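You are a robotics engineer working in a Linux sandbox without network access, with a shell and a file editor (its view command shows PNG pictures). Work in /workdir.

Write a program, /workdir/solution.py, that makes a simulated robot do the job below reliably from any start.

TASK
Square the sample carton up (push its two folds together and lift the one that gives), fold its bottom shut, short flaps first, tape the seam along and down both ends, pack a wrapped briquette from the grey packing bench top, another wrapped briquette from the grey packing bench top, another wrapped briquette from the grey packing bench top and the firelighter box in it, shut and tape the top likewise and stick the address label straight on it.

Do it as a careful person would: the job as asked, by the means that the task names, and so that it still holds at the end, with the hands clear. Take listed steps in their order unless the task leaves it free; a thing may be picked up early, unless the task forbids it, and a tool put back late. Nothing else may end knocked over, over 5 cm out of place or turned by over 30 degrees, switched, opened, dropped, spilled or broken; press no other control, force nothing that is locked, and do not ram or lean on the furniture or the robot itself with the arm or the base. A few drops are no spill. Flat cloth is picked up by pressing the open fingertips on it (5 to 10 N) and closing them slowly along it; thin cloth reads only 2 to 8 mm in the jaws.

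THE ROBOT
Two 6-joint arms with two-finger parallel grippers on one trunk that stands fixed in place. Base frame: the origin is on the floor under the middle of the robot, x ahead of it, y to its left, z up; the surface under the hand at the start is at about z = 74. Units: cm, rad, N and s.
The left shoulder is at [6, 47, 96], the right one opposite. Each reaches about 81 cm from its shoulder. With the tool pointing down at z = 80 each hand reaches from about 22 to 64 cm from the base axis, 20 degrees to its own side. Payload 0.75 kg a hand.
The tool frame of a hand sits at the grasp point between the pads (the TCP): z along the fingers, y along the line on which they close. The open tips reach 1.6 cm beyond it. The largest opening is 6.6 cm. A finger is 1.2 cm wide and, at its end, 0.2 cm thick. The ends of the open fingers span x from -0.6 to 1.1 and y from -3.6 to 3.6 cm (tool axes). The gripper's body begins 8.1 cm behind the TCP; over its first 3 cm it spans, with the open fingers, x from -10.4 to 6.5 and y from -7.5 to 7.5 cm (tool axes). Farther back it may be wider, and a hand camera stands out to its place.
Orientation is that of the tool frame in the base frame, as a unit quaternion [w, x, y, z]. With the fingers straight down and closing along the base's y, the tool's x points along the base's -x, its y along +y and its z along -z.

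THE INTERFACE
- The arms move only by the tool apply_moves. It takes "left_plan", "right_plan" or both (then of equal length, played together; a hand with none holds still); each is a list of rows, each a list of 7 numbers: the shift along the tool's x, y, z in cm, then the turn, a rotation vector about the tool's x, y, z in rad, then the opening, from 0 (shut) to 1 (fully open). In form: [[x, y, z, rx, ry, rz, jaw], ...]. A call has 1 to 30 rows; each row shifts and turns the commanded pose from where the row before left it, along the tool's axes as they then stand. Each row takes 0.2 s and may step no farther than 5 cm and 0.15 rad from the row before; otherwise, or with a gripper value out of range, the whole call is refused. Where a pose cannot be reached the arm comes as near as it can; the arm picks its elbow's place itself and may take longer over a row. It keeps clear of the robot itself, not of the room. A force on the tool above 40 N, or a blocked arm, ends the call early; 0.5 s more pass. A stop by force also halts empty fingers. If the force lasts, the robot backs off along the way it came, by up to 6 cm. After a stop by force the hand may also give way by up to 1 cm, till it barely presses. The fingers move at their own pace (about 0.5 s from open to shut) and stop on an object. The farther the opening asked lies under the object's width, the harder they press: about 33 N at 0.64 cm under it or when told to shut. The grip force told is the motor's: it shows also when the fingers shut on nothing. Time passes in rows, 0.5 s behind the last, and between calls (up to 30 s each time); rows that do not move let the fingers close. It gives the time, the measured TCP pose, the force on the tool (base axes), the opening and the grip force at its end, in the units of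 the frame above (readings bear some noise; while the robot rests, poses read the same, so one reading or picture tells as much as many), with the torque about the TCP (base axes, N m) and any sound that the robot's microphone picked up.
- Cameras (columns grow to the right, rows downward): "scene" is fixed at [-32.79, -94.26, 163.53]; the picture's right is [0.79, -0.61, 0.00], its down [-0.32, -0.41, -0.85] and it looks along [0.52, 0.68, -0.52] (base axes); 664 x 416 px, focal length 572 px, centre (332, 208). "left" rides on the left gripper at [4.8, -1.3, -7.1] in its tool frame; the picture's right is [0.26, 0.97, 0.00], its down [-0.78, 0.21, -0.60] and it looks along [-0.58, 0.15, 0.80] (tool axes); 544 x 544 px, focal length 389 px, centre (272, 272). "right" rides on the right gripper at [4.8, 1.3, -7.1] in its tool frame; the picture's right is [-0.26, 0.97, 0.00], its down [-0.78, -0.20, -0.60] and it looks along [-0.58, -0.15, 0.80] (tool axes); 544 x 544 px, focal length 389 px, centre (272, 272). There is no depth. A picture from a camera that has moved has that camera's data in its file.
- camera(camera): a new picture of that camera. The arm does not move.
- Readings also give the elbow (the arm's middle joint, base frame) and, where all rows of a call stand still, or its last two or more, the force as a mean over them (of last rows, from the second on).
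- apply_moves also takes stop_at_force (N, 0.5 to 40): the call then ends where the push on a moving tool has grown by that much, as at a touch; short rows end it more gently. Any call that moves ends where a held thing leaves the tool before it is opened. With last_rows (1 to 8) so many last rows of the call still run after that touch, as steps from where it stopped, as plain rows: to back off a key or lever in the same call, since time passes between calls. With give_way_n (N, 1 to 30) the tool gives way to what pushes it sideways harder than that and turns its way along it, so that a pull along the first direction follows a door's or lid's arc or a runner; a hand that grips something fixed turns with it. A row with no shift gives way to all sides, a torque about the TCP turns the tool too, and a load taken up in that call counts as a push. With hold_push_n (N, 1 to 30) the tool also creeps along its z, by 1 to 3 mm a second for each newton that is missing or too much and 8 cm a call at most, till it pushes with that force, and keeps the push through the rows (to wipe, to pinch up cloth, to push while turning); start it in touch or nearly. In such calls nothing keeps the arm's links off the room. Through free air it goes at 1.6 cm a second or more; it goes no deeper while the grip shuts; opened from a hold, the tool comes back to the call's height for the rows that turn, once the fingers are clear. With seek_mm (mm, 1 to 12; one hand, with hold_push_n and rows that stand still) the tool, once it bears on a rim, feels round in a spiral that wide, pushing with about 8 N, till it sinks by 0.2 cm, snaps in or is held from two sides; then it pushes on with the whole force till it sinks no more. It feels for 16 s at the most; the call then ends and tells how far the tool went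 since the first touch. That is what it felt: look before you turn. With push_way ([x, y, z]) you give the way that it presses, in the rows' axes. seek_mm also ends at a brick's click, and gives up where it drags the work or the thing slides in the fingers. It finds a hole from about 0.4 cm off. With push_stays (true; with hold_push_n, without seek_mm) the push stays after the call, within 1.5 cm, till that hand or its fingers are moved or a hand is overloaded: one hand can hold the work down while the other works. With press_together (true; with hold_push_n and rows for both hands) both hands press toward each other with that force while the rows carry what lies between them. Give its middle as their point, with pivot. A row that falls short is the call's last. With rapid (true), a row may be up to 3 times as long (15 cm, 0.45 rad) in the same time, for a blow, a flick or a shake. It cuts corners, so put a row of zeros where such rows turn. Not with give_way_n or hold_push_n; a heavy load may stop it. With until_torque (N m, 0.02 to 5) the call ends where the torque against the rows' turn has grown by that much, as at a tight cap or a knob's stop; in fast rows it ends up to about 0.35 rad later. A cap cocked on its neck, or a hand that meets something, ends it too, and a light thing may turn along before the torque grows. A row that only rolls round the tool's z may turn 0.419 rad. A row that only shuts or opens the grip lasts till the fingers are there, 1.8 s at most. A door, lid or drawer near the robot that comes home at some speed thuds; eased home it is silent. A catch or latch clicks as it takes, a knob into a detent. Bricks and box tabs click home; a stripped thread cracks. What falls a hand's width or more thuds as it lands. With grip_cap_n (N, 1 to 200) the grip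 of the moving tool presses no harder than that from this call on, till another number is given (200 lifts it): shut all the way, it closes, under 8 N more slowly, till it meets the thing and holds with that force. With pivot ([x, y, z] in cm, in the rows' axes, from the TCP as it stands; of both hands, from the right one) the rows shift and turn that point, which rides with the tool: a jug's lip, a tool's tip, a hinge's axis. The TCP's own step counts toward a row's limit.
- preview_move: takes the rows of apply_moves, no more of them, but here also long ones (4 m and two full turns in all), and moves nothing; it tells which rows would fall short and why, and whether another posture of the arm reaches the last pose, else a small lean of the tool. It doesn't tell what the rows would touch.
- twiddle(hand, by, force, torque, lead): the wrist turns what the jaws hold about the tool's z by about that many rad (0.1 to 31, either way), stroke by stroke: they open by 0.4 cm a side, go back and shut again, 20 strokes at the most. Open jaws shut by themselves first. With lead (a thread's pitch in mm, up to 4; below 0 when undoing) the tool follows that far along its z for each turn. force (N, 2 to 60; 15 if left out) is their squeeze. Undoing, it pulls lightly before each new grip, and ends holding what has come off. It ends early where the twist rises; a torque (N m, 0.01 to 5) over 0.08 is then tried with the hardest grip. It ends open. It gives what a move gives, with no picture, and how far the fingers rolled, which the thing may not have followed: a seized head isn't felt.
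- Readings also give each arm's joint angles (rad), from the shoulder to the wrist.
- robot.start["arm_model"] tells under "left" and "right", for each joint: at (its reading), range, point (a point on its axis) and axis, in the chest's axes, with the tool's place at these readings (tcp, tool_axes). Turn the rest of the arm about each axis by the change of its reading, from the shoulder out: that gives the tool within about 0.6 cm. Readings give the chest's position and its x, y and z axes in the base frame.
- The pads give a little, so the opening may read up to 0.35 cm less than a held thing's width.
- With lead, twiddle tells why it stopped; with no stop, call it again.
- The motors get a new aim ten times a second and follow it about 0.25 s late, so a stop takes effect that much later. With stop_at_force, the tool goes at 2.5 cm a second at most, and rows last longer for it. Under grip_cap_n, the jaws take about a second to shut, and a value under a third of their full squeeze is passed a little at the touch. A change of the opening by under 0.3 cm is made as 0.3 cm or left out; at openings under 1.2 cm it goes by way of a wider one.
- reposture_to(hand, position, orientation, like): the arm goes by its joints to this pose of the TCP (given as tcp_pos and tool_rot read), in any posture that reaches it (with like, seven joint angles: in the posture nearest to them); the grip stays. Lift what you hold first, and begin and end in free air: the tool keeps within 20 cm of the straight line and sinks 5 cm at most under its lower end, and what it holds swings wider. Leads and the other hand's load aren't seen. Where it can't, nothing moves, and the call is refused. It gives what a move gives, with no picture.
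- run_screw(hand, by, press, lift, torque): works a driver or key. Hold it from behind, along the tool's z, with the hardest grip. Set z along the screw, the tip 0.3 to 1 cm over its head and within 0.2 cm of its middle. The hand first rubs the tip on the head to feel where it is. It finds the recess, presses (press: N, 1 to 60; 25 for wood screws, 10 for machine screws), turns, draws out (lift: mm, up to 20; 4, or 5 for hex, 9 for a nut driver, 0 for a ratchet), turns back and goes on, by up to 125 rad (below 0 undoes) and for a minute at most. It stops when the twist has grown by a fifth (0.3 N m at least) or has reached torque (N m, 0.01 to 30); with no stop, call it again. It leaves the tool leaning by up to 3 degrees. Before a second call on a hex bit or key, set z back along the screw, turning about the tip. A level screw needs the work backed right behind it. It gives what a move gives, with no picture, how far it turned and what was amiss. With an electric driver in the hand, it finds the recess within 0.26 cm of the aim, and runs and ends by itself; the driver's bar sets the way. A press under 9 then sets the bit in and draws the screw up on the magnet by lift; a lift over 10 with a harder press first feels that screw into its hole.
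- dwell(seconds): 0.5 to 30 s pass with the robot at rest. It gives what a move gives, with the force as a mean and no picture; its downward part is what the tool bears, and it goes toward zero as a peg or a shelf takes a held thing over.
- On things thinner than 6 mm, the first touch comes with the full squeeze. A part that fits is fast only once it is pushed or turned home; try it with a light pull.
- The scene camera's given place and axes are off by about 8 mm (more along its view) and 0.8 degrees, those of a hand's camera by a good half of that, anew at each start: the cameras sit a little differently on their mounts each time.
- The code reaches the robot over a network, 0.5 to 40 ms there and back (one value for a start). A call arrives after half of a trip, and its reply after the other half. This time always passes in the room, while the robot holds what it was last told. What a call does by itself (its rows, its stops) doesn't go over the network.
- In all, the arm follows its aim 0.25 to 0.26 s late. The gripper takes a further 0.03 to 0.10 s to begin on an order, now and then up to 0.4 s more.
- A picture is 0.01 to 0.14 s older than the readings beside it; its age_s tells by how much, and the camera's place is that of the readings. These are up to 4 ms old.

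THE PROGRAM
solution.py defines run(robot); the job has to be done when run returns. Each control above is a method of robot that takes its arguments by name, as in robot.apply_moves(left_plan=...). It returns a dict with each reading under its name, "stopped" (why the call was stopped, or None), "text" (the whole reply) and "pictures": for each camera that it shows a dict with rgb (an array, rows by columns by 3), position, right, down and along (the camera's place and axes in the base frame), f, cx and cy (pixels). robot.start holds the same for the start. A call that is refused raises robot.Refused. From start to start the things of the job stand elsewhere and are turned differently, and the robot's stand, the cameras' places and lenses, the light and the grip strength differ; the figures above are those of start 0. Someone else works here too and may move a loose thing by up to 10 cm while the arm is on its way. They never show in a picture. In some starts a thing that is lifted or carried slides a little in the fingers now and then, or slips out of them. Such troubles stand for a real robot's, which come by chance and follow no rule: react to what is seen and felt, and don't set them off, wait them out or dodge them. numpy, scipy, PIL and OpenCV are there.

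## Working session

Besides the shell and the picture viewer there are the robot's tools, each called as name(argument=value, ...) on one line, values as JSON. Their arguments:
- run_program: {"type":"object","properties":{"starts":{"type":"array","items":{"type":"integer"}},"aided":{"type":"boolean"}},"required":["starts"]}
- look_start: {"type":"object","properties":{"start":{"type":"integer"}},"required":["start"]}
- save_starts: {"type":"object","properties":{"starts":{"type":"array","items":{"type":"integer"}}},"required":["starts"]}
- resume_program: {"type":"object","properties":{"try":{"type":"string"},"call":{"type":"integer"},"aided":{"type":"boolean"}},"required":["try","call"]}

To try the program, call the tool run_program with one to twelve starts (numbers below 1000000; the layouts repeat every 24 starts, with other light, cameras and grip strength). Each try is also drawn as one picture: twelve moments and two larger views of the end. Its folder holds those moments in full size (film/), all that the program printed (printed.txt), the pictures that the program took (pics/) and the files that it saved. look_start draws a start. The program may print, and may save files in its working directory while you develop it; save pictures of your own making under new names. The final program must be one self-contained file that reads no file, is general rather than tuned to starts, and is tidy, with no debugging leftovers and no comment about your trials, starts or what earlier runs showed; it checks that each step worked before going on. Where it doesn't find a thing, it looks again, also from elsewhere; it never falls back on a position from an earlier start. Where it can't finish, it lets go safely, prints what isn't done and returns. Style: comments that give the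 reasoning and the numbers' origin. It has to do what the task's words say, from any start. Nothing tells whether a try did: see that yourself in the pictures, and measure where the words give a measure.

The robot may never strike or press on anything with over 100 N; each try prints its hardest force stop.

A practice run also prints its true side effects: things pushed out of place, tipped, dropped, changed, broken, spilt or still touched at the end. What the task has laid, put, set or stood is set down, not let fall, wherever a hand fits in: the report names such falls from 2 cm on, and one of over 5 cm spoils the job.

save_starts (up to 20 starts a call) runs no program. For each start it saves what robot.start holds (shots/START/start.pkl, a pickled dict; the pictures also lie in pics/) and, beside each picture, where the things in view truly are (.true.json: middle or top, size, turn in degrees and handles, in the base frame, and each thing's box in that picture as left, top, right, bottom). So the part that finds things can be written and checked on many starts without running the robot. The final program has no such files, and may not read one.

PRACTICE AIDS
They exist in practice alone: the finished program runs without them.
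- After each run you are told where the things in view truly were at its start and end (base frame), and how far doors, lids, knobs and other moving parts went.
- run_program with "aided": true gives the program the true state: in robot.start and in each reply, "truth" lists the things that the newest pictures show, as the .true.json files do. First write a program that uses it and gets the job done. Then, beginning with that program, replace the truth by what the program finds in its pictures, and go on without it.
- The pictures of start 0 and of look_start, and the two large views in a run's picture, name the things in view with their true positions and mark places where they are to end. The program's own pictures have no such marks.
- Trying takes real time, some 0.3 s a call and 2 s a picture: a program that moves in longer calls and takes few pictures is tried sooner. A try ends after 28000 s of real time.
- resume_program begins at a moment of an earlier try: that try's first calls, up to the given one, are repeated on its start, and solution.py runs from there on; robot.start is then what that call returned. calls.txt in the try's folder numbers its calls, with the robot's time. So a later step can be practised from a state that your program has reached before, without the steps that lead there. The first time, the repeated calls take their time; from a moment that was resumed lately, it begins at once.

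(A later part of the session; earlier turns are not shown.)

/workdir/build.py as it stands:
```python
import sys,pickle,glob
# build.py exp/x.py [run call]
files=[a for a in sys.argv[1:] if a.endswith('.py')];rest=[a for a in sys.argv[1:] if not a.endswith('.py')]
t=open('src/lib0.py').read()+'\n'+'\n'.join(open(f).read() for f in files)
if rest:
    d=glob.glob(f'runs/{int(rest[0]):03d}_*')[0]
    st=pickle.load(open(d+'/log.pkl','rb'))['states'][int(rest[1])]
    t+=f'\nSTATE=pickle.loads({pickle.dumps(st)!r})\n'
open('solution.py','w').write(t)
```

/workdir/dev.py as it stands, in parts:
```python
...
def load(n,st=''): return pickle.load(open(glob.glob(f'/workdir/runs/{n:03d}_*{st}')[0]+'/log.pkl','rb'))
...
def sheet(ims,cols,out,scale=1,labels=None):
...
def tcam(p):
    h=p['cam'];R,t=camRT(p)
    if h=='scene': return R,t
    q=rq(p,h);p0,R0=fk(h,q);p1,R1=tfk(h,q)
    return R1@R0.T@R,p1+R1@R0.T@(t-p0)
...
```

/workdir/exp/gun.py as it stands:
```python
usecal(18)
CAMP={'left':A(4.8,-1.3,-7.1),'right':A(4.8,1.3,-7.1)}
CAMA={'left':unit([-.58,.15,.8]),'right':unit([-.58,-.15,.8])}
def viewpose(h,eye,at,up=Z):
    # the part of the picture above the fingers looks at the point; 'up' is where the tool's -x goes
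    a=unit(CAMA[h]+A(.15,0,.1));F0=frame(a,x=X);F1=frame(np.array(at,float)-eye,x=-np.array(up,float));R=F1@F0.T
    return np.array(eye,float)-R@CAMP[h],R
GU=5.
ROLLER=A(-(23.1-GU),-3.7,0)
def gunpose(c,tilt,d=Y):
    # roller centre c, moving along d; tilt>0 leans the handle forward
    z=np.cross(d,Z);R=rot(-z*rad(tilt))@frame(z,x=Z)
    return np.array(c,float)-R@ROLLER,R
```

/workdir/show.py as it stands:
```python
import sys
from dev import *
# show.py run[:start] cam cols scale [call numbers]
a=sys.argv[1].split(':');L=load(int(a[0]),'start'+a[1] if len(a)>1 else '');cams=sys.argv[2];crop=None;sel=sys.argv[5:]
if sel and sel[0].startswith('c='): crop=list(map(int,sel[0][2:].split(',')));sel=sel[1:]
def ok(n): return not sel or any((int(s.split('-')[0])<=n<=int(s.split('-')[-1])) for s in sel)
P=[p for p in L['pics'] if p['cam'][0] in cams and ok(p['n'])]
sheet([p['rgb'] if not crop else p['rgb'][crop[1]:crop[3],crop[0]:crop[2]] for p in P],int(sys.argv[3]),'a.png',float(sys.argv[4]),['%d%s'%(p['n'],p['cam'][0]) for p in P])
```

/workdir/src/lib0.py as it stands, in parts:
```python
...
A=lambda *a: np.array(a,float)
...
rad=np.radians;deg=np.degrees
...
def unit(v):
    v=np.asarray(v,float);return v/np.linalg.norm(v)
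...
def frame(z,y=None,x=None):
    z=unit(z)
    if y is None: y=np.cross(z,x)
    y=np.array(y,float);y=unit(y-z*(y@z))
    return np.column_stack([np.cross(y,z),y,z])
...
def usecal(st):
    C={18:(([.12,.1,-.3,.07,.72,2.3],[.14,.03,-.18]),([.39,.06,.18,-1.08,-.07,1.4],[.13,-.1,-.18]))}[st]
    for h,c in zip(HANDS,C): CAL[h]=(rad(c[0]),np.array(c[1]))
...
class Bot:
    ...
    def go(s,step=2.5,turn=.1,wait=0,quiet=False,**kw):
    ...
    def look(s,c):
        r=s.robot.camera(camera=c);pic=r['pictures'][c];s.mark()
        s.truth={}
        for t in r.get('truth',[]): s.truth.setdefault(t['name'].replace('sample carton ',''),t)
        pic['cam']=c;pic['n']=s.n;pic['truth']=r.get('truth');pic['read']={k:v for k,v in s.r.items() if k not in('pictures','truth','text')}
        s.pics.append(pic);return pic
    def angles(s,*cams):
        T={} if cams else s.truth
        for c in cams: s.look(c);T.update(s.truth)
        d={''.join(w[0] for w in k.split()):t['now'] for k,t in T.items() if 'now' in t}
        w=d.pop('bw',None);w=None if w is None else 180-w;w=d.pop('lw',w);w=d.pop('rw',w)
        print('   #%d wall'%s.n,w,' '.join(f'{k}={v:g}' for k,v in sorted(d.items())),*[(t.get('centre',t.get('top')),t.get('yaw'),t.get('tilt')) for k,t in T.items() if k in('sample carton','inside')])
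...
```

View /workdir/tmp/a.png

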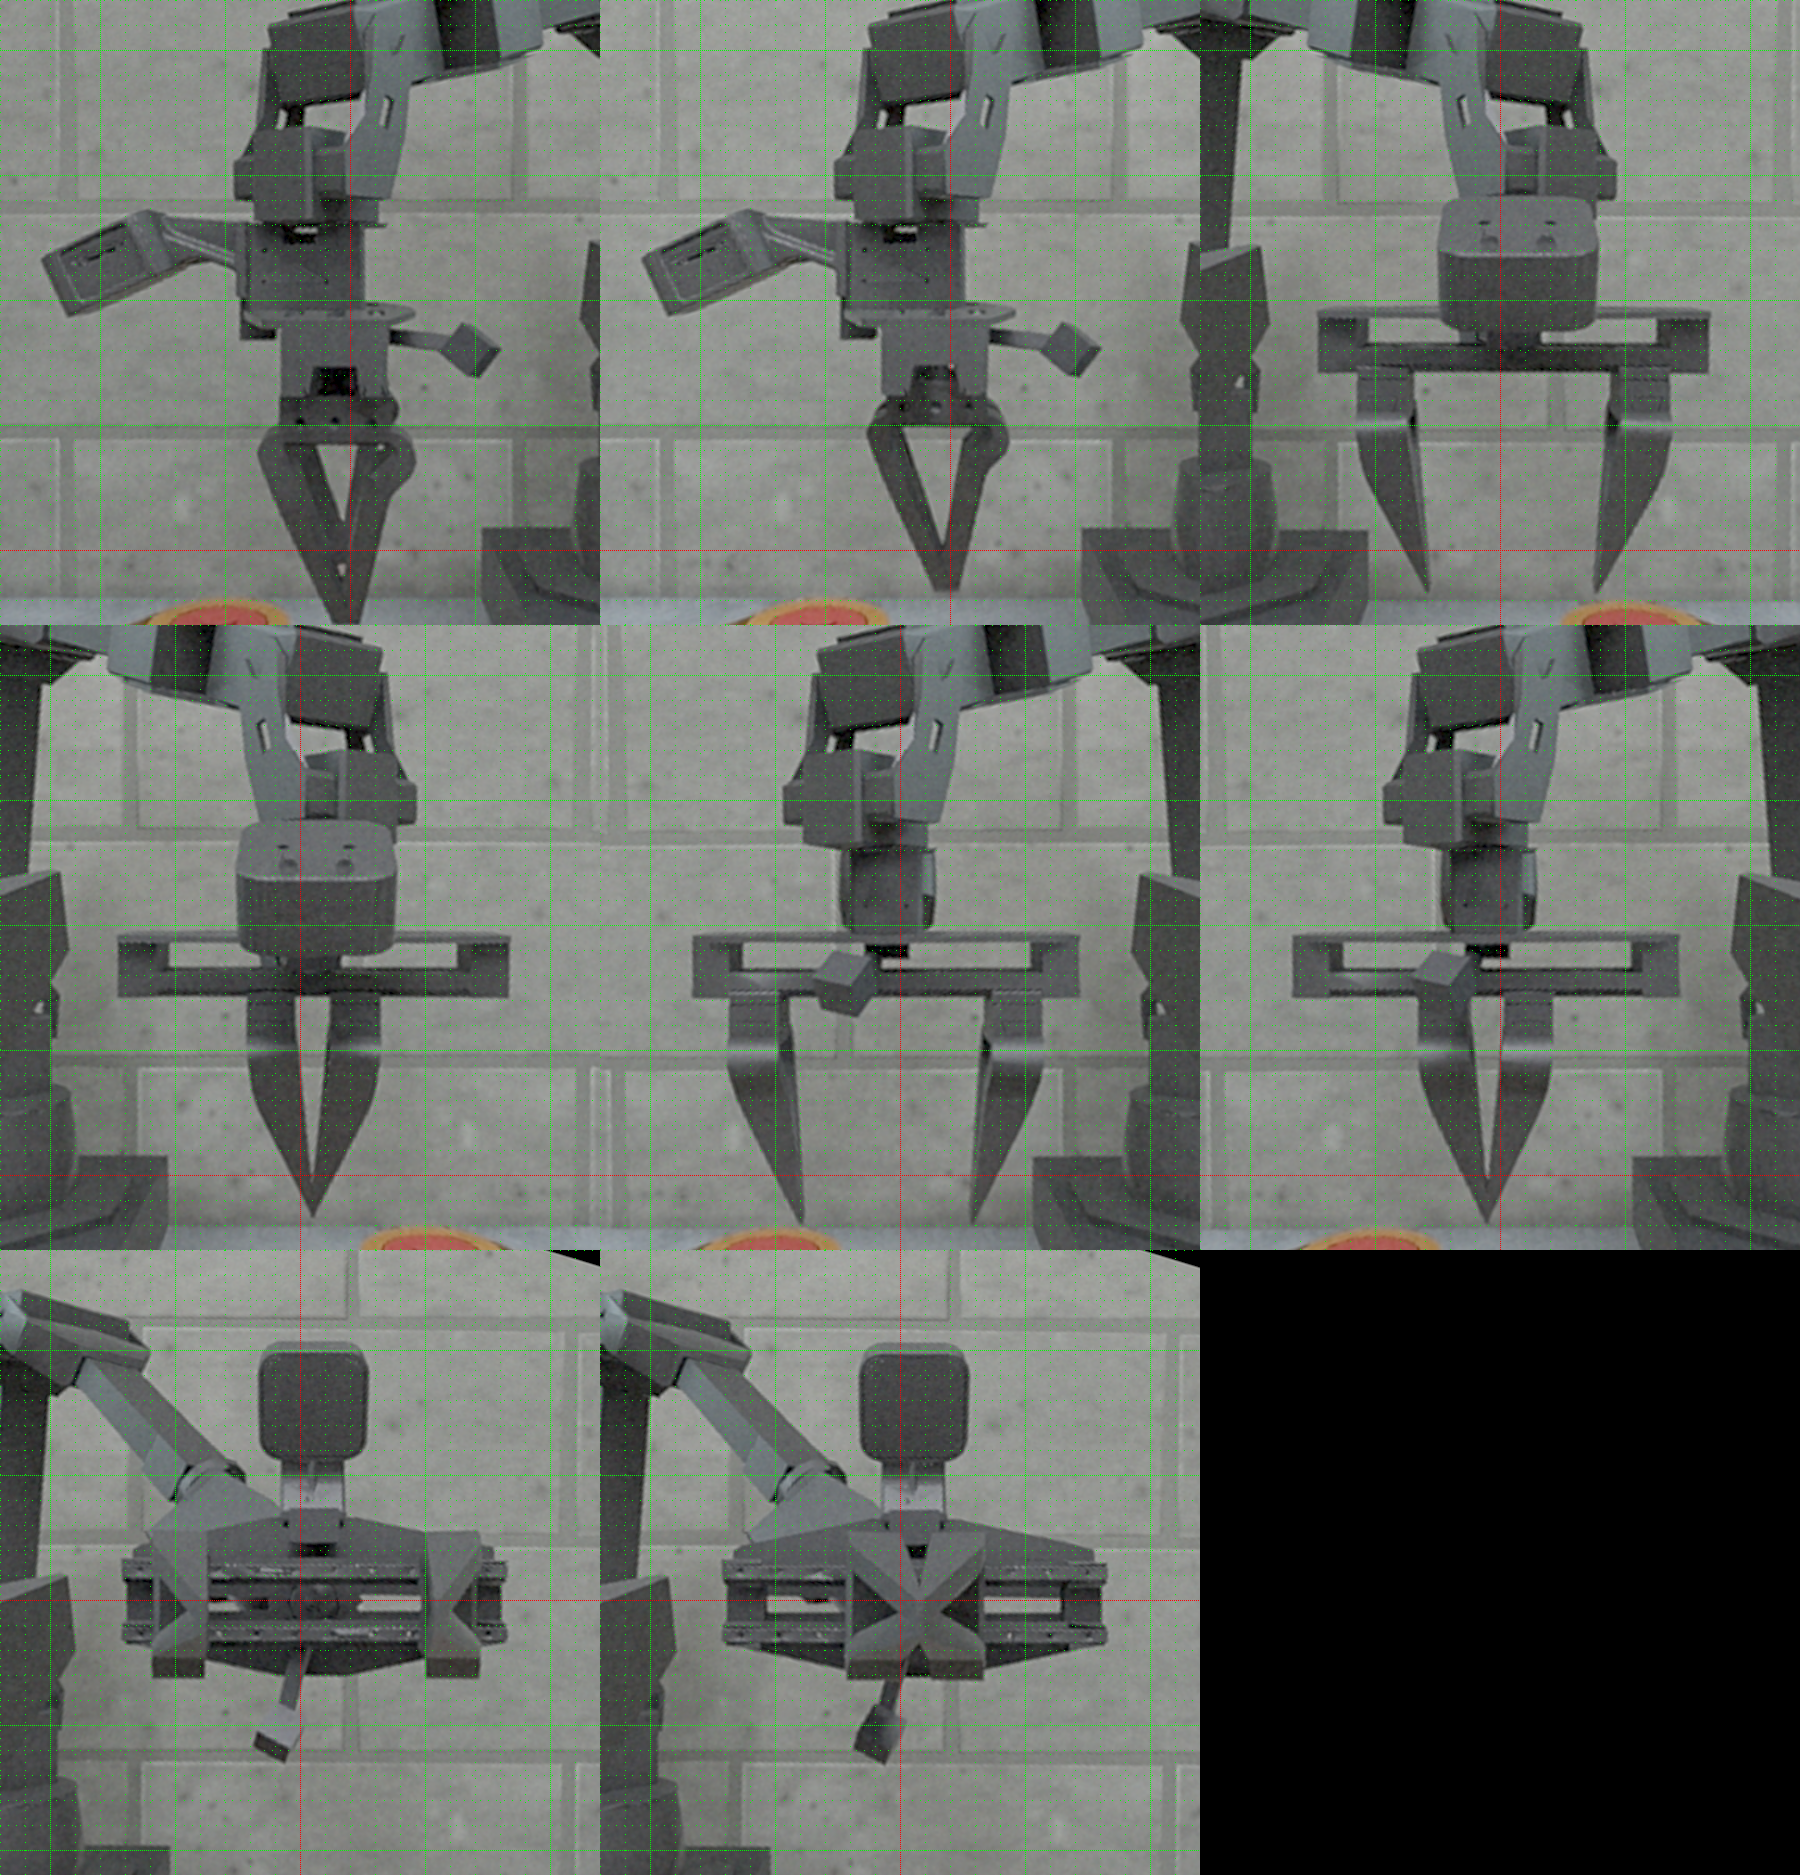

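```bash
cd /workdir && python3 show.py 16 l 3 1.0 && python3 -c "
from dev import *
usecal(18)
for p in load(16)['pics']:
    if p['cam']=='left': print(p['n'],*tcam(p))
"
```

```text
7 [[-0.25  0.78  0.58]
 [ 0.97  0.2   0.16]
 [ 0.01  0.6  -0.8 ]] [ 25.08  13.79 102.  ]
10 [[-0.25  0.78  0.58]
 [ 0.97  0.2   0.16]
 [ 0.01  0.6  -0.8 ]] [ 25.06  13.78 102.03]
29 [[-0.26  0.85 -0.46]
 [ 0.95  0.3   0.02]
 [ 0.16 -0.43 -0.89]] [ 33.91  20.11 100.11]
31 [[-0.17  0.61 -0.78]
 [ 0.95  0.3   0.03]
 [ 0.25 -0.74 -0.63]] [35.59 19.55 90.9 ]
33 [[-0.3   0.95 -0.01]
 [ 0.95  0.3   0.02]
 [ 0.02 -0.   -1.  ]] [ 21.69  20.18 103.53]
```

View /workdir/tmp/a.png

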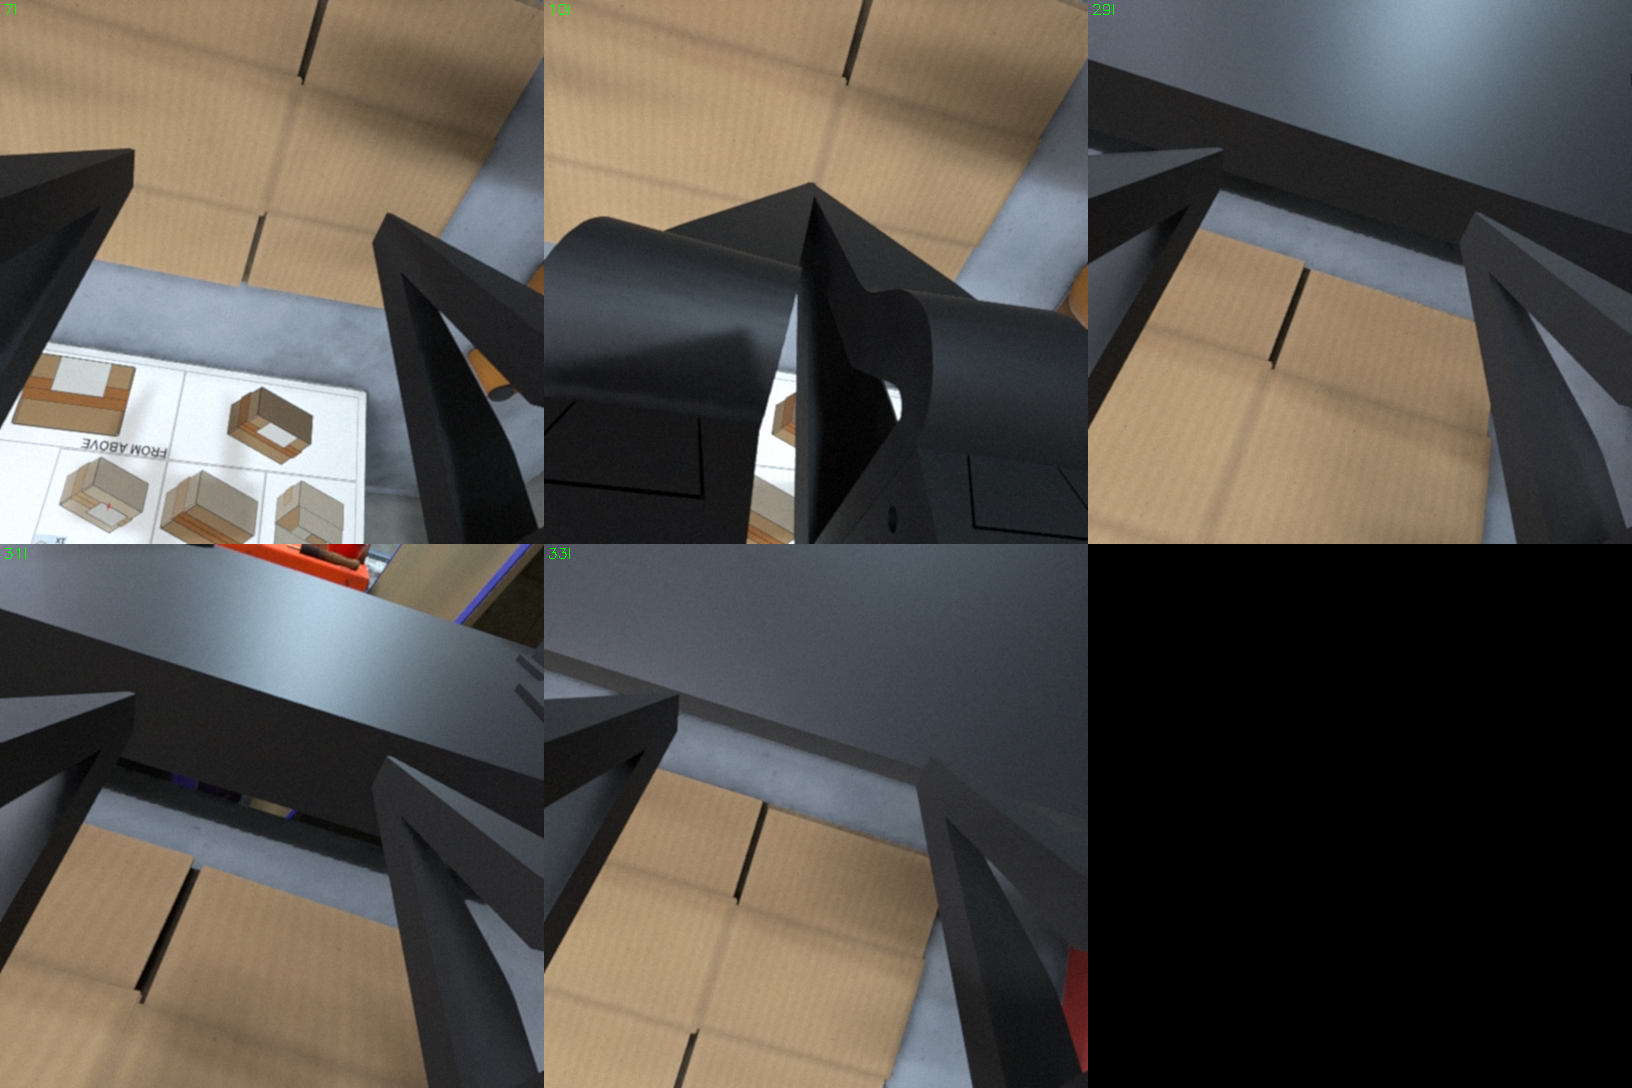

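```bash
cd /workdir && cat > tmp/g.py <<'E'
import sys;sys.path.insert(0,'/workdir')
from dev import *
usecal(18)
P={p['n']:p for p in load(16)['pics']}
def ray(n,u,v):
    p=P[n];R,t=tcam(p);return t,R@A((u-272)/p['f'],(v-272)/p['f'],1)
def tri(L):
    M=[];r=[]
    for l in L:
        t,d=ray(*l);n=unit([d[2],-d[0]]);M.append(n);r.append(n@t[[0,2]])
    return np.linalg.lstsq(M,r,rcond=None)[:2]
print(tri([(29,0,60),(29,543,233),(31,0,64),(31,543,237),(33,0,106),(33,375,226)]))
print(tri([(29,135,175),(29,370,250),(31,30,213),(31,290,297),(33,135,168),(33,370,240)]))
for l in((31,15,243),(31,310,330),(29,135,190),(29,370,265)):
    t,d=ray(*l);print(t+d*(74-t[2])/d[2])
E
python3 tmp/g.py; python3 - <<'E'
import sys;sys.path.insert(0,'/workdir')
from dev import *
ims=[]
for s in(0,7,21,9):
    d=pickle.load(open(f'/workdir/shots/{s}/start.pkl','rb'));ims.append(d['pictures']['scene']['rgb'])
sheet(ims,2,'a.png',1.3)
E
```

```text
(array([17.65, 83.51]), array([0.02]))
(array([16.94, 74.88]), array([0.75]))
[19.25  5.16 74.  ]
[18.92 23.41 74.  ]
[17.14  8.5  74.  ]
[17.11 28.03 74.  ]
```

View /workdir/tmp/a.png

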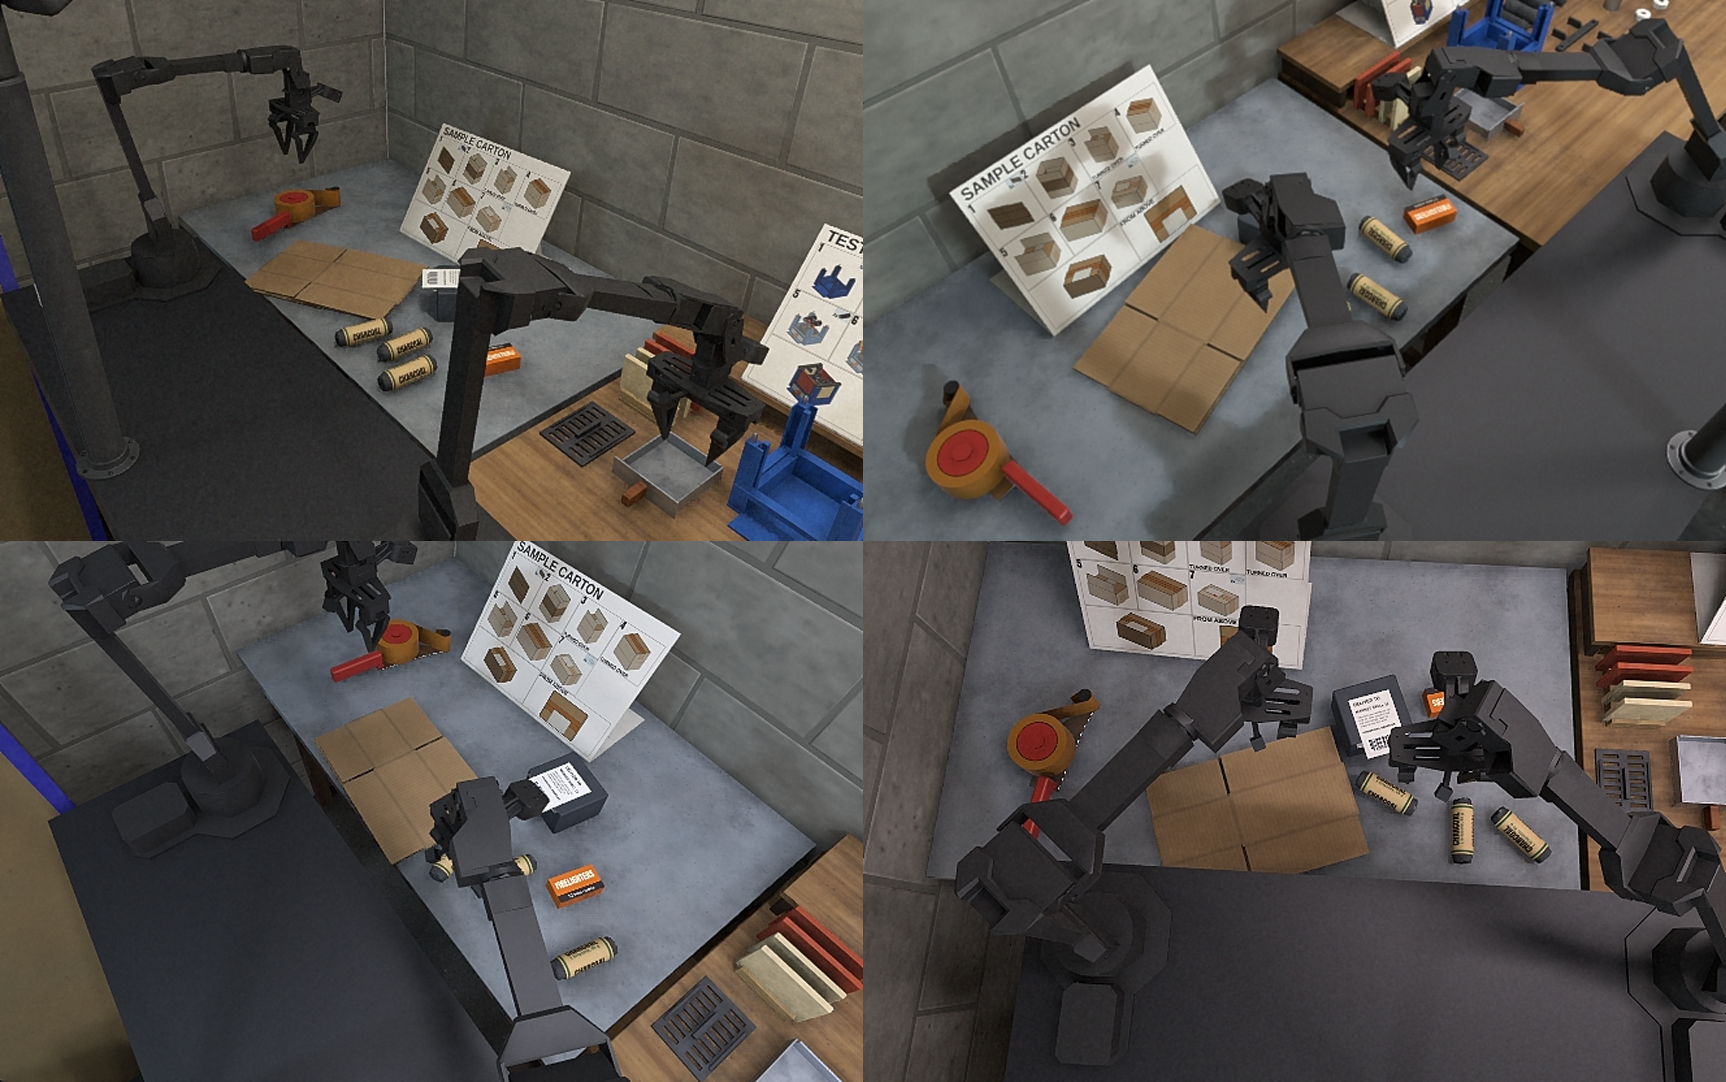

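```bash
cd /workdir && cat > exp/c.py <<'E'
TIP=A(-.3,0,1.6)
def tip(p,d,tau,jaw=None,off=TIP):
    # fingertip's leading corner at p, pushing along d, tool leaning by tau, camera side behind
    t=rad(tau);R=frame(d*np.sin(t)-Z*np.cos(t),x=-d*np.cos(t)-Z*np.sin(t))
    return np.array(p,float)-R@off,R,jaw
def cs(a): return np.cos(rad(a))
def sn(a): return np.sin(rad(a))
E
cat > exp/s3.py <<'E'
def main(b):
    ex=-Y;L=A(34.5,32.5,74.3);H=L+22*ex;Rr=L+37*ex
    b.go(left=([34,35,95],),right=([34,-12,97],),quiet=True)
    b.go(left=tip(L-ex*.7+Z*6,ex,23),right=tip(Rr+ex*1.2+Z*6,-ex,12),quiet=True)
    b.go(left=tip(L-ex*.7+Z*.05,ex,23),right=tip(Rr+ex*1.2+Z*.15,-ex,12),step=1,wait=2);b.angles('scene')
    for d,z in((1.5,.15),(2.5,.15),(2.5,1),(3,2),(4,3),(5,4)):
        b.go(right=tip(Rr-ex*d+Z*z,-ex,12),left=(),step=.4,wait=1);b.angles('right')
        if b.truth['back wall']['now']<170: break
    b.look('scene');b.look('left')
E
python3 build.py exp/gun.py exp/c.py exp/s3.py
```

```text
(no output)
```

run_program(starts=[18], aided=true)

```text
start 18: the program ran to its end; ended at 19 s after 20 calls; force stops 0; side effects: order carton is still touched; order carton right is still touched; order carton back is still touched; order carton left is still touched; picture: runs/017_start18/film.png
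truly, at the start (base frame, cm): wrapped briquette middle [27.0, -18.9, 75.9], turned 2.0 degrees; sample carton inside top [30.0, 21.5, 81.8], turned -90.0 degrees; wrapped briquette middle [27.0, -26.3, 75.9], turned 4.0 degrees; wrapped briquette middle [27.0, -11.5, 75.9], turned 0.0 degrees; firelighter box middle [46.0, -27.4, 75.5], turned 174.0 degrees; address label middle [44.5, -14.5, 81.5], turned -90.0 degrees; sample carton left wall middle [34.5, 25.0, 74.8], turned to 2.0 degrees (shut 90.0, open 0.0); sample carton left top flap middle [43.0, 25.0, 74.8], turned to 0.0 degrees (shut 90.0, open 0.0); sample carton front top flap middle [43.4, 21.5, 74.2], turned to 0.0 degrees (shut 90.0, open 0.0); sample carton back wall middle [34.5, 6.5, 75.1], turned to 178.0 degrees (shut 90.0, open 0.0); sample carton back top flap middle [43.4, 6.5, 75.1], turned to 0.0 degrees (shut 90.0, open 0.0); sample carton left bottom flap middle [26.0, 25.0, 74.8], turned to 0.0 degrees (shut 90.0, open 0.0); sample carton front bottom flap middle [25.6, 21.5, 74.2], turned to 0.0 degrees (shut 90.0, open 0.0); sample carton right wall middle [34.5, 3.0, 74.4], turned to 2.0 degrees (shut 90.0, open 0.0); sample carton back bottom flap middle [25.6, 6.5, 75.1], turned to 0.0 degrees (shut 90.0, open 0.0); label feeder middle [47.1, -14.5, 77.7], turned -90.0 degrees
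truly, at the end (base frame, cm): sample carton middle [35.3, 23.3, 74.2], turned -89.0 degrees; wrapped briquette middle [27.0, -18.9, 75.9], turned 2.0 degrees; sample carton inside top [30.8, 23.2, 81.9], turned -89.0 degrees; wrapped briquette middle [27.0, -26.3, 75.9], turned 4.0 degrees; wrapped briquette middle [27.0, -11.5, 75.9], turned 0.0 degrees; firelighter box middle [46.0, -27.4, 75.5], turned 174.0 degrees; address label middle [44.5, -14.5, 81.5], turned -90.0 degrees; sample carton left wall middle [35.2, 27.1, 76.3], turned to 13.2 degrees (shut 90.0, open 0.0); sample carton right wall middle [35.6, 5.0, 75.9], turned to 13.2 degrees (shut 90.0, open 0.0); sample carton left bottom flap middle [26.7, 26.9, 76.3], turned to 0.0 degrees (shut 90.0, open 0.0); sample carton right top flap middle [44.1, 5.1, 75.9], turned to -0.0 degrees (shut 90.0, open 0.0); sample carton back wall middle [35.6, 8.7, 78.0], turned to 166.8 degrees (shut 90.0, open 0.0); sample carton left top flap middle [43.7, 27.2, 76.3], turned to 0.0 degrees (shut 90.0, open 0.0); sample carton right bottom flap middle [27.1, 4.8, 75.9], turned to -0.0 degrees (shut 90.0, open 0.0); red tape gun middle [35.9, 46.9, 76.9], turned 10.0 degrees; sample carton back top flap middle [44.4, 8.9, 78.0], turned to 0.0 degrees (shut 90.0, open 0.0)
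truly, parts that move: sample carton left wall turns from 90 (shut) to 0 (open) degrees: 2 at the start, 2 to 13.2 on the way, 13.2 at the end; sample carton left top flap turns from 90 (shut) to 0 (open) degrees: 0 at the start, 0 to 0 on the way, 0 at the end; sample carton front top flap turns from 90 (shut) to 0 (open) degrees: 0 at the start, 0 to 0.1 on the way, 0.1 at the end; sample carton back wall turns from 90 (shut) to 0 (open) degrees: 178 at the start, 166.8 to 178 on the way, 166.8 at the end; sample carton back top flap turns from 90 (shut) to 0 (open) degrees: 0 at the start, 0 to 0 on the way, 0 at the end; sample carton left bottom flap turns from 90 (shut) to 0 (open) degrees: 0 at the start, 0 to 0 on the way, 0 at the end; sample carton front bottom flap turns from 90 (shut) to 0 (open) degrees: 0 at the start, 0 to 0 on the way, 0 at the end; sample carton right wall turns from 90 (shut) to 0 (open) degrees: 2 at the start, 2 to 13.2 on the way, 13.2 at the end
#1 repost left [ 0.    0.    0.   -0.11  0.    0.  ]
#2 repost right [0.   0.   0.   0.06 0.   0.  ]
#5 l [34.5 34.1 75.7] d [-0.3  0.2  0. ] r0.6 F [-4.  2.  8.] g 6.52  
#5 r [34.5 -6.3 76. ] d [ 0.  -0.1  0.2] r0.4 F [-0.  0.  1.] g 6.6  
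   #6 wall 2.0 bbf=0 fbf=0 lbf=0 ltf=0 rtf=-0 ([30.0, 21.5, 81.8], -90.0, None)
#7 l [34.5 34.1 75.7] d [-0.1  0.3  0. ] r0.4 F [-4.  4.  7.] g 6.6  
#7 r [34.5 -3.6 76. ] d [ 0.4 -0.4  0.2] r0.5 F [-3. -8.  3.] g 6.6  
   #8 wall 2.0 bbf=0 btf=0 fbf=0 lbf=0 ltf=0 rtf=-0 ([30.2, 22.6, 81.9], -91.0, None)
#9 l [34.5 34.1 75.7] d [-0.1  0.4  0. ] r0.5 F [-5.  4.  8.] g 6.56  
#9 r [34.5 -2.6 76. ] d [ 1.2 -1.3  0.1] r1.1 F [ -3. -13.   8.] g 6.6  
   #10 wall 2.0 btf=0 fbf=0 ftf=0 lbf=0 ltf=0 rtf=-0 ([30.2, 22.7, 81.9], -90.0, None)
#11 l [34.5 34.1 75.7] d [-0.1  0.5 -0. ] r0.5 F [-5.  5.  8.] g 6.6  
#11 r [34.5 -2.6 76.8] d [ 1.1 -1.2 -0.6] r1.2 F [ 2. -4. -2.] g 6.6  
   #12 wall 2.0 btf=0 fbf=0 ftf=0 lbf=0 ltf=0 rtf=-0 ([30.3, 22.8, 81.9], -90.0, None)
#13 l [34.5 34.1 75.7] d [-0.1  0.5 -0. ] r0.4 F [-5.  5.  9.] g 6.6  
#13 r [34.5 -2.1 77.8] d [ 1.1 -1.6 -1. ] r1.9 F [ 0. -8. -3.] g 6.6  
   #14 wall 2.1 btf=0 fbf=0 ftf=0 lbf=0 ltf=0 rtf=-0 ([30.4, 22.9, 82.1], -90.0, None)
#15 l [34.5 34.1 75.7] d [-0.   0.7 -0. ] r0.5 F [-5.  7. 13.] g 6.6  
#15 r [34.5 -1.1 78.8] d [ 1.5 -2.4 -1. ] r2.8 F [ -3. -17.  -0.] g 6.6  
   #16 wall 8.1 btf=0 fbf=0 ftf=0.1 lbf=0 ltf=0 rtf=-0 ([30.5, 23.0, 81.9], -90.0, None)
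#17 l [34.5 34.1 75.7] d [ 0.1  1.  -0. ] r1.1 F [-6.  9. 14.] g 6.6  
#17 r [34.5 -0.1 79.8] d [ 2.1 -2.7 -0.7] r3.0 F [ -5. -22.   3.] g 6.6  
   #18 wall 13.2 btf=0 fbf=0 ftf=0.1 lbf=0 ltf=0 rtf=-0 ([30.8, 23.2, 81.9], -89.0, None)
```

```bash
cd /workdir && cat > exp/s3.py <<'E'
def main(b):
    ex=-Y;L=A(34.5,33.3,74.3);H=L+22*ex
    def arc(a,up=0,r=15): return H+r*(cs(a)*ex+sn(a)*Z)+Z*up
    b.go(right=tip(H+ex*12+Z*6,-ex,12),step=.6,wait=1);b.angles('right')
    for a,tl in((42,23),(55,30),(70,40),(80,42)):
        b.go(right=tip(arc(a,0),-ex,12),left=tip(L+Z*(.1+1.1*(sn(tl)-sn(23))),ex,tl),step=.8,wait=1);b.angles('right')
    b.look('scene');b.look('left')
E
python3 build.py exp/gun.py exp/c.py exp/s3.py 17 14
```

```text
(no output)
```

resume_program(try="runs/017_start18", call=14, aided=true)

```text
start 18: the program ran to its end; ended at 24 s after 12 calls; force stops 1, the hardest at 40 N; side effects: order carton right is still touched; order carton back is still touched; order carton left is still touched; order gun is still touched; picture: runs/018_start18/film.png
truly, at the start (base frame, cm): wrapped briquette middle [27.0, -18.9, 75.9], turned 2.0 degrees; sample carton inside top [30.0, 21.5, 81.8], turned -90.0 degrees; wrapped briquette middle [27.0, -26.3, 75.9], turned 4.0 degrees; wrapped briquette middle [27.0, -11.5, 75.9], turned 0.0 degrees; firelighter box middle [46.0, -27.4, 75.5], turned 174.0 degrees; address label middle [44.5, -14.5, 81.5], turned -90.0 degrees; sample carton left wall middle [34.5, 25.0, 74.8], turned to 2.0 degrees (shut 90.0, open 0.0); sample carton left top flap middle [43.0, 25.0, 74.8], turned to 0.0 degrees (shut 90.0, open 0.0); sample carton front top flap middle [43.4, 21.5, 74.2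], turned to 0.0 degrees (shut 90.0, open 0.0); sample carton back wall middle [34.5, 6.5, 75.1], turned to 178.0 degrees (shut 90.0, open 0.0); sample carton back top flap middle [43.4, 6.5, 75.1], turned to 0.0 degrees (shut 90.0, open 0.0); sample carton left bottom flap middle [26.0, 25.0, 74.8], turned to 0.0 degrees (shut 90.0, open 0.0); sample carton front bottom flap middle [25.6, 21.5, 74.2], turned to 0.0 degrees (shut 90.0, open 0.0); sample carton right wall middle [34.5, 3.0, 74.4], turned to 2.0 degrees (shut 90.0, open 0.0); sample carton back bottom flap middle [25.6, 6.5, 75.1], turned to 0.0 degrees (shut 90.0, open 0.0); label feeder middle [47.1, -14.5, 77.7], turned -90.0 degrees
truly, at the end (base frame, cm): sample carton middle [35.4, 22.4, 75.0], turned -90.0 degrees; wrapped briquette middle [27.0, -18.9, 75.9], turned 2.0 degrees; wrapped briquette middle [27.0, -26.3, 75.9], turned 4.0 degrees; wrapped briquette middle [27.0, -11.5, 75.9], turned 0.0 degrees; firelighter box middle [46.0, -27.4, 75.5], turned 174.0 degrees; address label middle [44.5, -14.5, 81.5], turned -90.0 degrees; sample carton left wall middle [35.5, 30.7, 83.0], turned to 71.6 degrees (shut 90.0, open 0.0); sample carton right wall middle [35.3, 8.4, 81.2], turned to 71.6 degrees (shut 90.0, open 0.0); sample carton left bottom flap middle [27.0, 30.7, 83.0], turned to 0.0 degrees (shut 90.0, open 0.0); sample carton back wall middle [35.4, 16.7, 89.2], turned to 108.4 degrees (shut 90.0, open 0.0); sample carton left top flap middle [44.0, 30.6, 83.0], turned to 0.0 degrees (shut 90.0, open 0.0); sample carton right top flap middle [43.8, 8.3, 81.2], turned to -0.0 degrees (shut 90.0, open 0.0); sample carton right bottom flap middle [26.8, 8.5, 81.2], turned to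 -0.0 degrees (shut 90.0, open 0.0); red tape gun middle [35.9, 46.9, 76.9], turned 10.0 degrees; sample carton back top flap middle [44.2, 16.6, 89.2], turned to 0.0 degrees (shut 90.0, open 0.0); sample carton back bottom flap middle [26.5, 16.7, 89.2], turned to 0.0 degrees (shut 90.0, open 0.0)
truly, parts that move: sample carton left wall turns from 90 (shut) to 0 (open) degrees: 2 at the start, 2 to 71.8 on the way, 71.6 at the end; sample carton left top flap turns from 90 (shut) to 0 (open) degrees: 0 at the start, 0 to 0 on the way, 0 at the end; sample carton front top flap turns from 90 (shut) to 0 (open) degrees: 0 at the start, 0 to 0 on the way, -0 at the end; sample carton back wall turns from 90 (shut) to 0 (open) degrees: 178 at the start, 108.2 to 178 on the way, 108.4 at the end; sample carton back top flap turns from 90 (shut) to 0 (open) degrees: 0 at the start, 0 to 0 on the way, 0 at the end; sample carton left bottom flap turns from 90 (shut) to 0 (open) degrees: 0 at the start, 0 to 0 on the way, 0 at the end; sample carton front bottom flap turns from 90 (shut) to 0 (open) degrees: 0 at the start, 0 to 0 on the way, 0 at the end; sample carton right wall turns from 90 (shut) to 0 (open) degrees: 2 at the start, 2 to 71.8 on the way, 71.6 at the end
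#15 r [34.5 -1.3 81.8] d [ 1.6 -1.9 -1. ] r2.2 F [  0. -10.  -1.] g 6.6  
   #16 wall 10.7 btf=0 fbf=0 ftf=0 lbf=0 ltf=0 rtf=-0 ([30.5, 23.4, 82.6], -90.0, None)
#17 l [34.5 34.2 75.8] d [-0.   0.5 -0.1] r0.4 F [-2.  4.  8.] g 6.6  
#17 r [34.5 -0.5 85.8] d [ 1.4 -1.6 -0.7] r1.7 F [ 0. -7. -1.] g 6.6  
   #18 wall 20.9 btf=0 fbf=0 lbf=0 ltf=0 rbf=-0 rtf=-0 ([30.4, 23.8, 83.1], -90.0, None)
#19 l [34.5 34.4 75.8] d [0.1 0.6 0. ] r0.5 F [-2.  7.  8.] g 6.6  
#19 r [34.5  2.1 88.1] d [ 0.8 -0.6  0.3] r0.5 F [-3. -8.  1.] g 6.6  
   #20 wall 47.8 btf=0 lbf=0 ltf=0 rbf=-0 rtf=-0 ([34.9, 22.9, 74.8], -90.0, 2) ([30.5, 23.2, 82.6], -90.0, None)
#21 l [34.5 34.6 75.7] d [0.5 0.4 0.9] r3.1 F [-12.   5.  37.] g 6.6  
#21 r [34.5  5.5 89.9] d [ 0.6 -0.4  0.5] r0.6 F [-3. -9.  0.] g 6.6  
   #22 wall 69.8 bbf=0 lbf=0 ltf=0 rbf=-0 rtf=-0 ([35.2, 22.4, 75.1], -91.0, 3) ([31.1, 22.2, 82.9], -91.0, None)
#23 l [34.5 34.6 75.7] d [0.6 0.4 1. ] r4.0 F [-1.  2. 10.] g 6.6 stopped in row 2 (left hand): the force on the tool passed its limit a 
#23 r [34.5  8.1 90.6] d [ 1.  -3.1 -0.9] r1.0 F [4. 5. 2.] g 6.6 stopped in row 2 (left hand): the force on the tool passed its limit a 
   #24 wall 71.7 btf=0 lbf=0 ltf=0 rbf=-0 rtf=-0 ([35.4, 22.4, 75.0], -90.0, 4) ([30.9, 21.9, 82.6], -90.0, None)
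```

```bash
cd /workdir && python3 show.py 18 lrs 4 0.7
```

```text
(no output)
```

View /workdir/tmp/a.png

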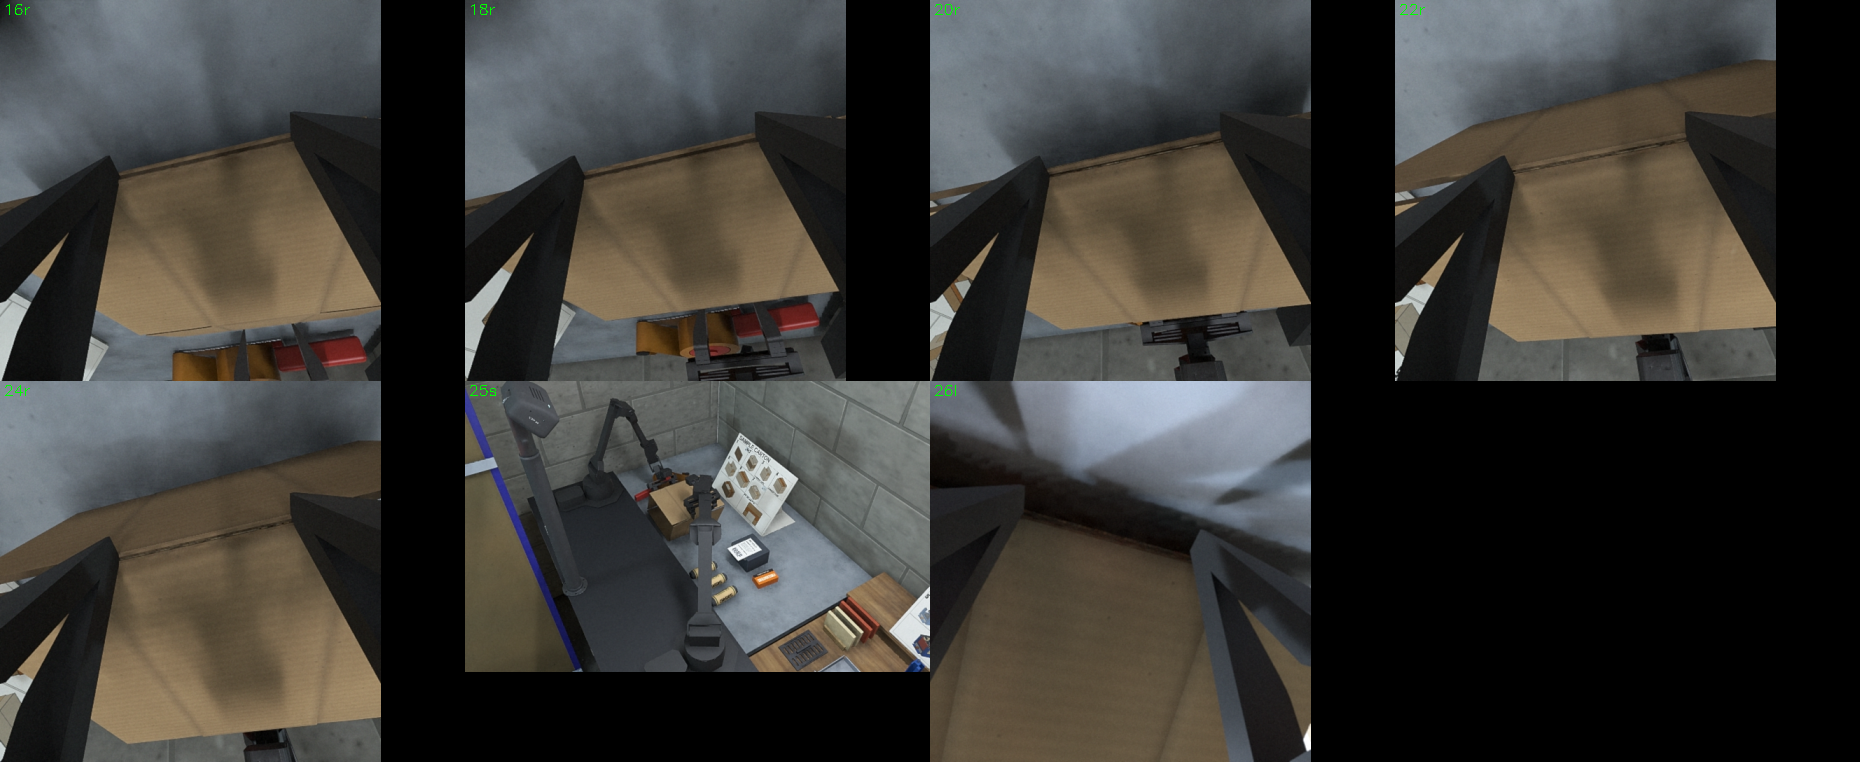

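```bash
cd /workdir && cat > exp/s3.py <<'E'
def main(b):
    ex=-Y;L=A(34.5,33.3,74.3)
    def arc(a,r=15): return r*(cs(a)*ex+sn(a)*Z)
    def out(a): return .3*(sn(a)*ex-cs(a)*Z)
    b.go(right=tip(L+22*ex+arc(58),-ex,12),step=.8,wait=1);b.angles('right')
    b.go(left=tip(L+Z*.3,ex,23),quiet=True)
    L=L+ex*8
    b.go(right=tip(L+22*ex+arc(60),-ex,12),left=tip(L+Z*.3,ex,23),step=.8,wait=1);b.angles('right')
    b.go(left=[tip(L+arc(60,1)-out(60)*3,ex,30),tip(L+arc(60,5)-out(60)*3,ex,60),tip(L+arc(60,5)-out(60),ex,60)],step=.8,wait=1);b.angles('right')
    for a,tl,tr in((75,62,20),(90,65,35),(105,70,50),(117,75,55),(105,75,55),(90,75,55),(80,75,55)):
        b.go(right=tip(L+22*ex+arc(a,14)+out(a),-ex,tr),left=tip(L+arc(a,5)-out(a),ex,tl),step=.8,wait=1);b.angles('right')
    b.look('scene');b.look('left')
E
python3 build.py exp/gun.py exp/c.py exp/s3.py 18 18
```

```text
(no output)
```

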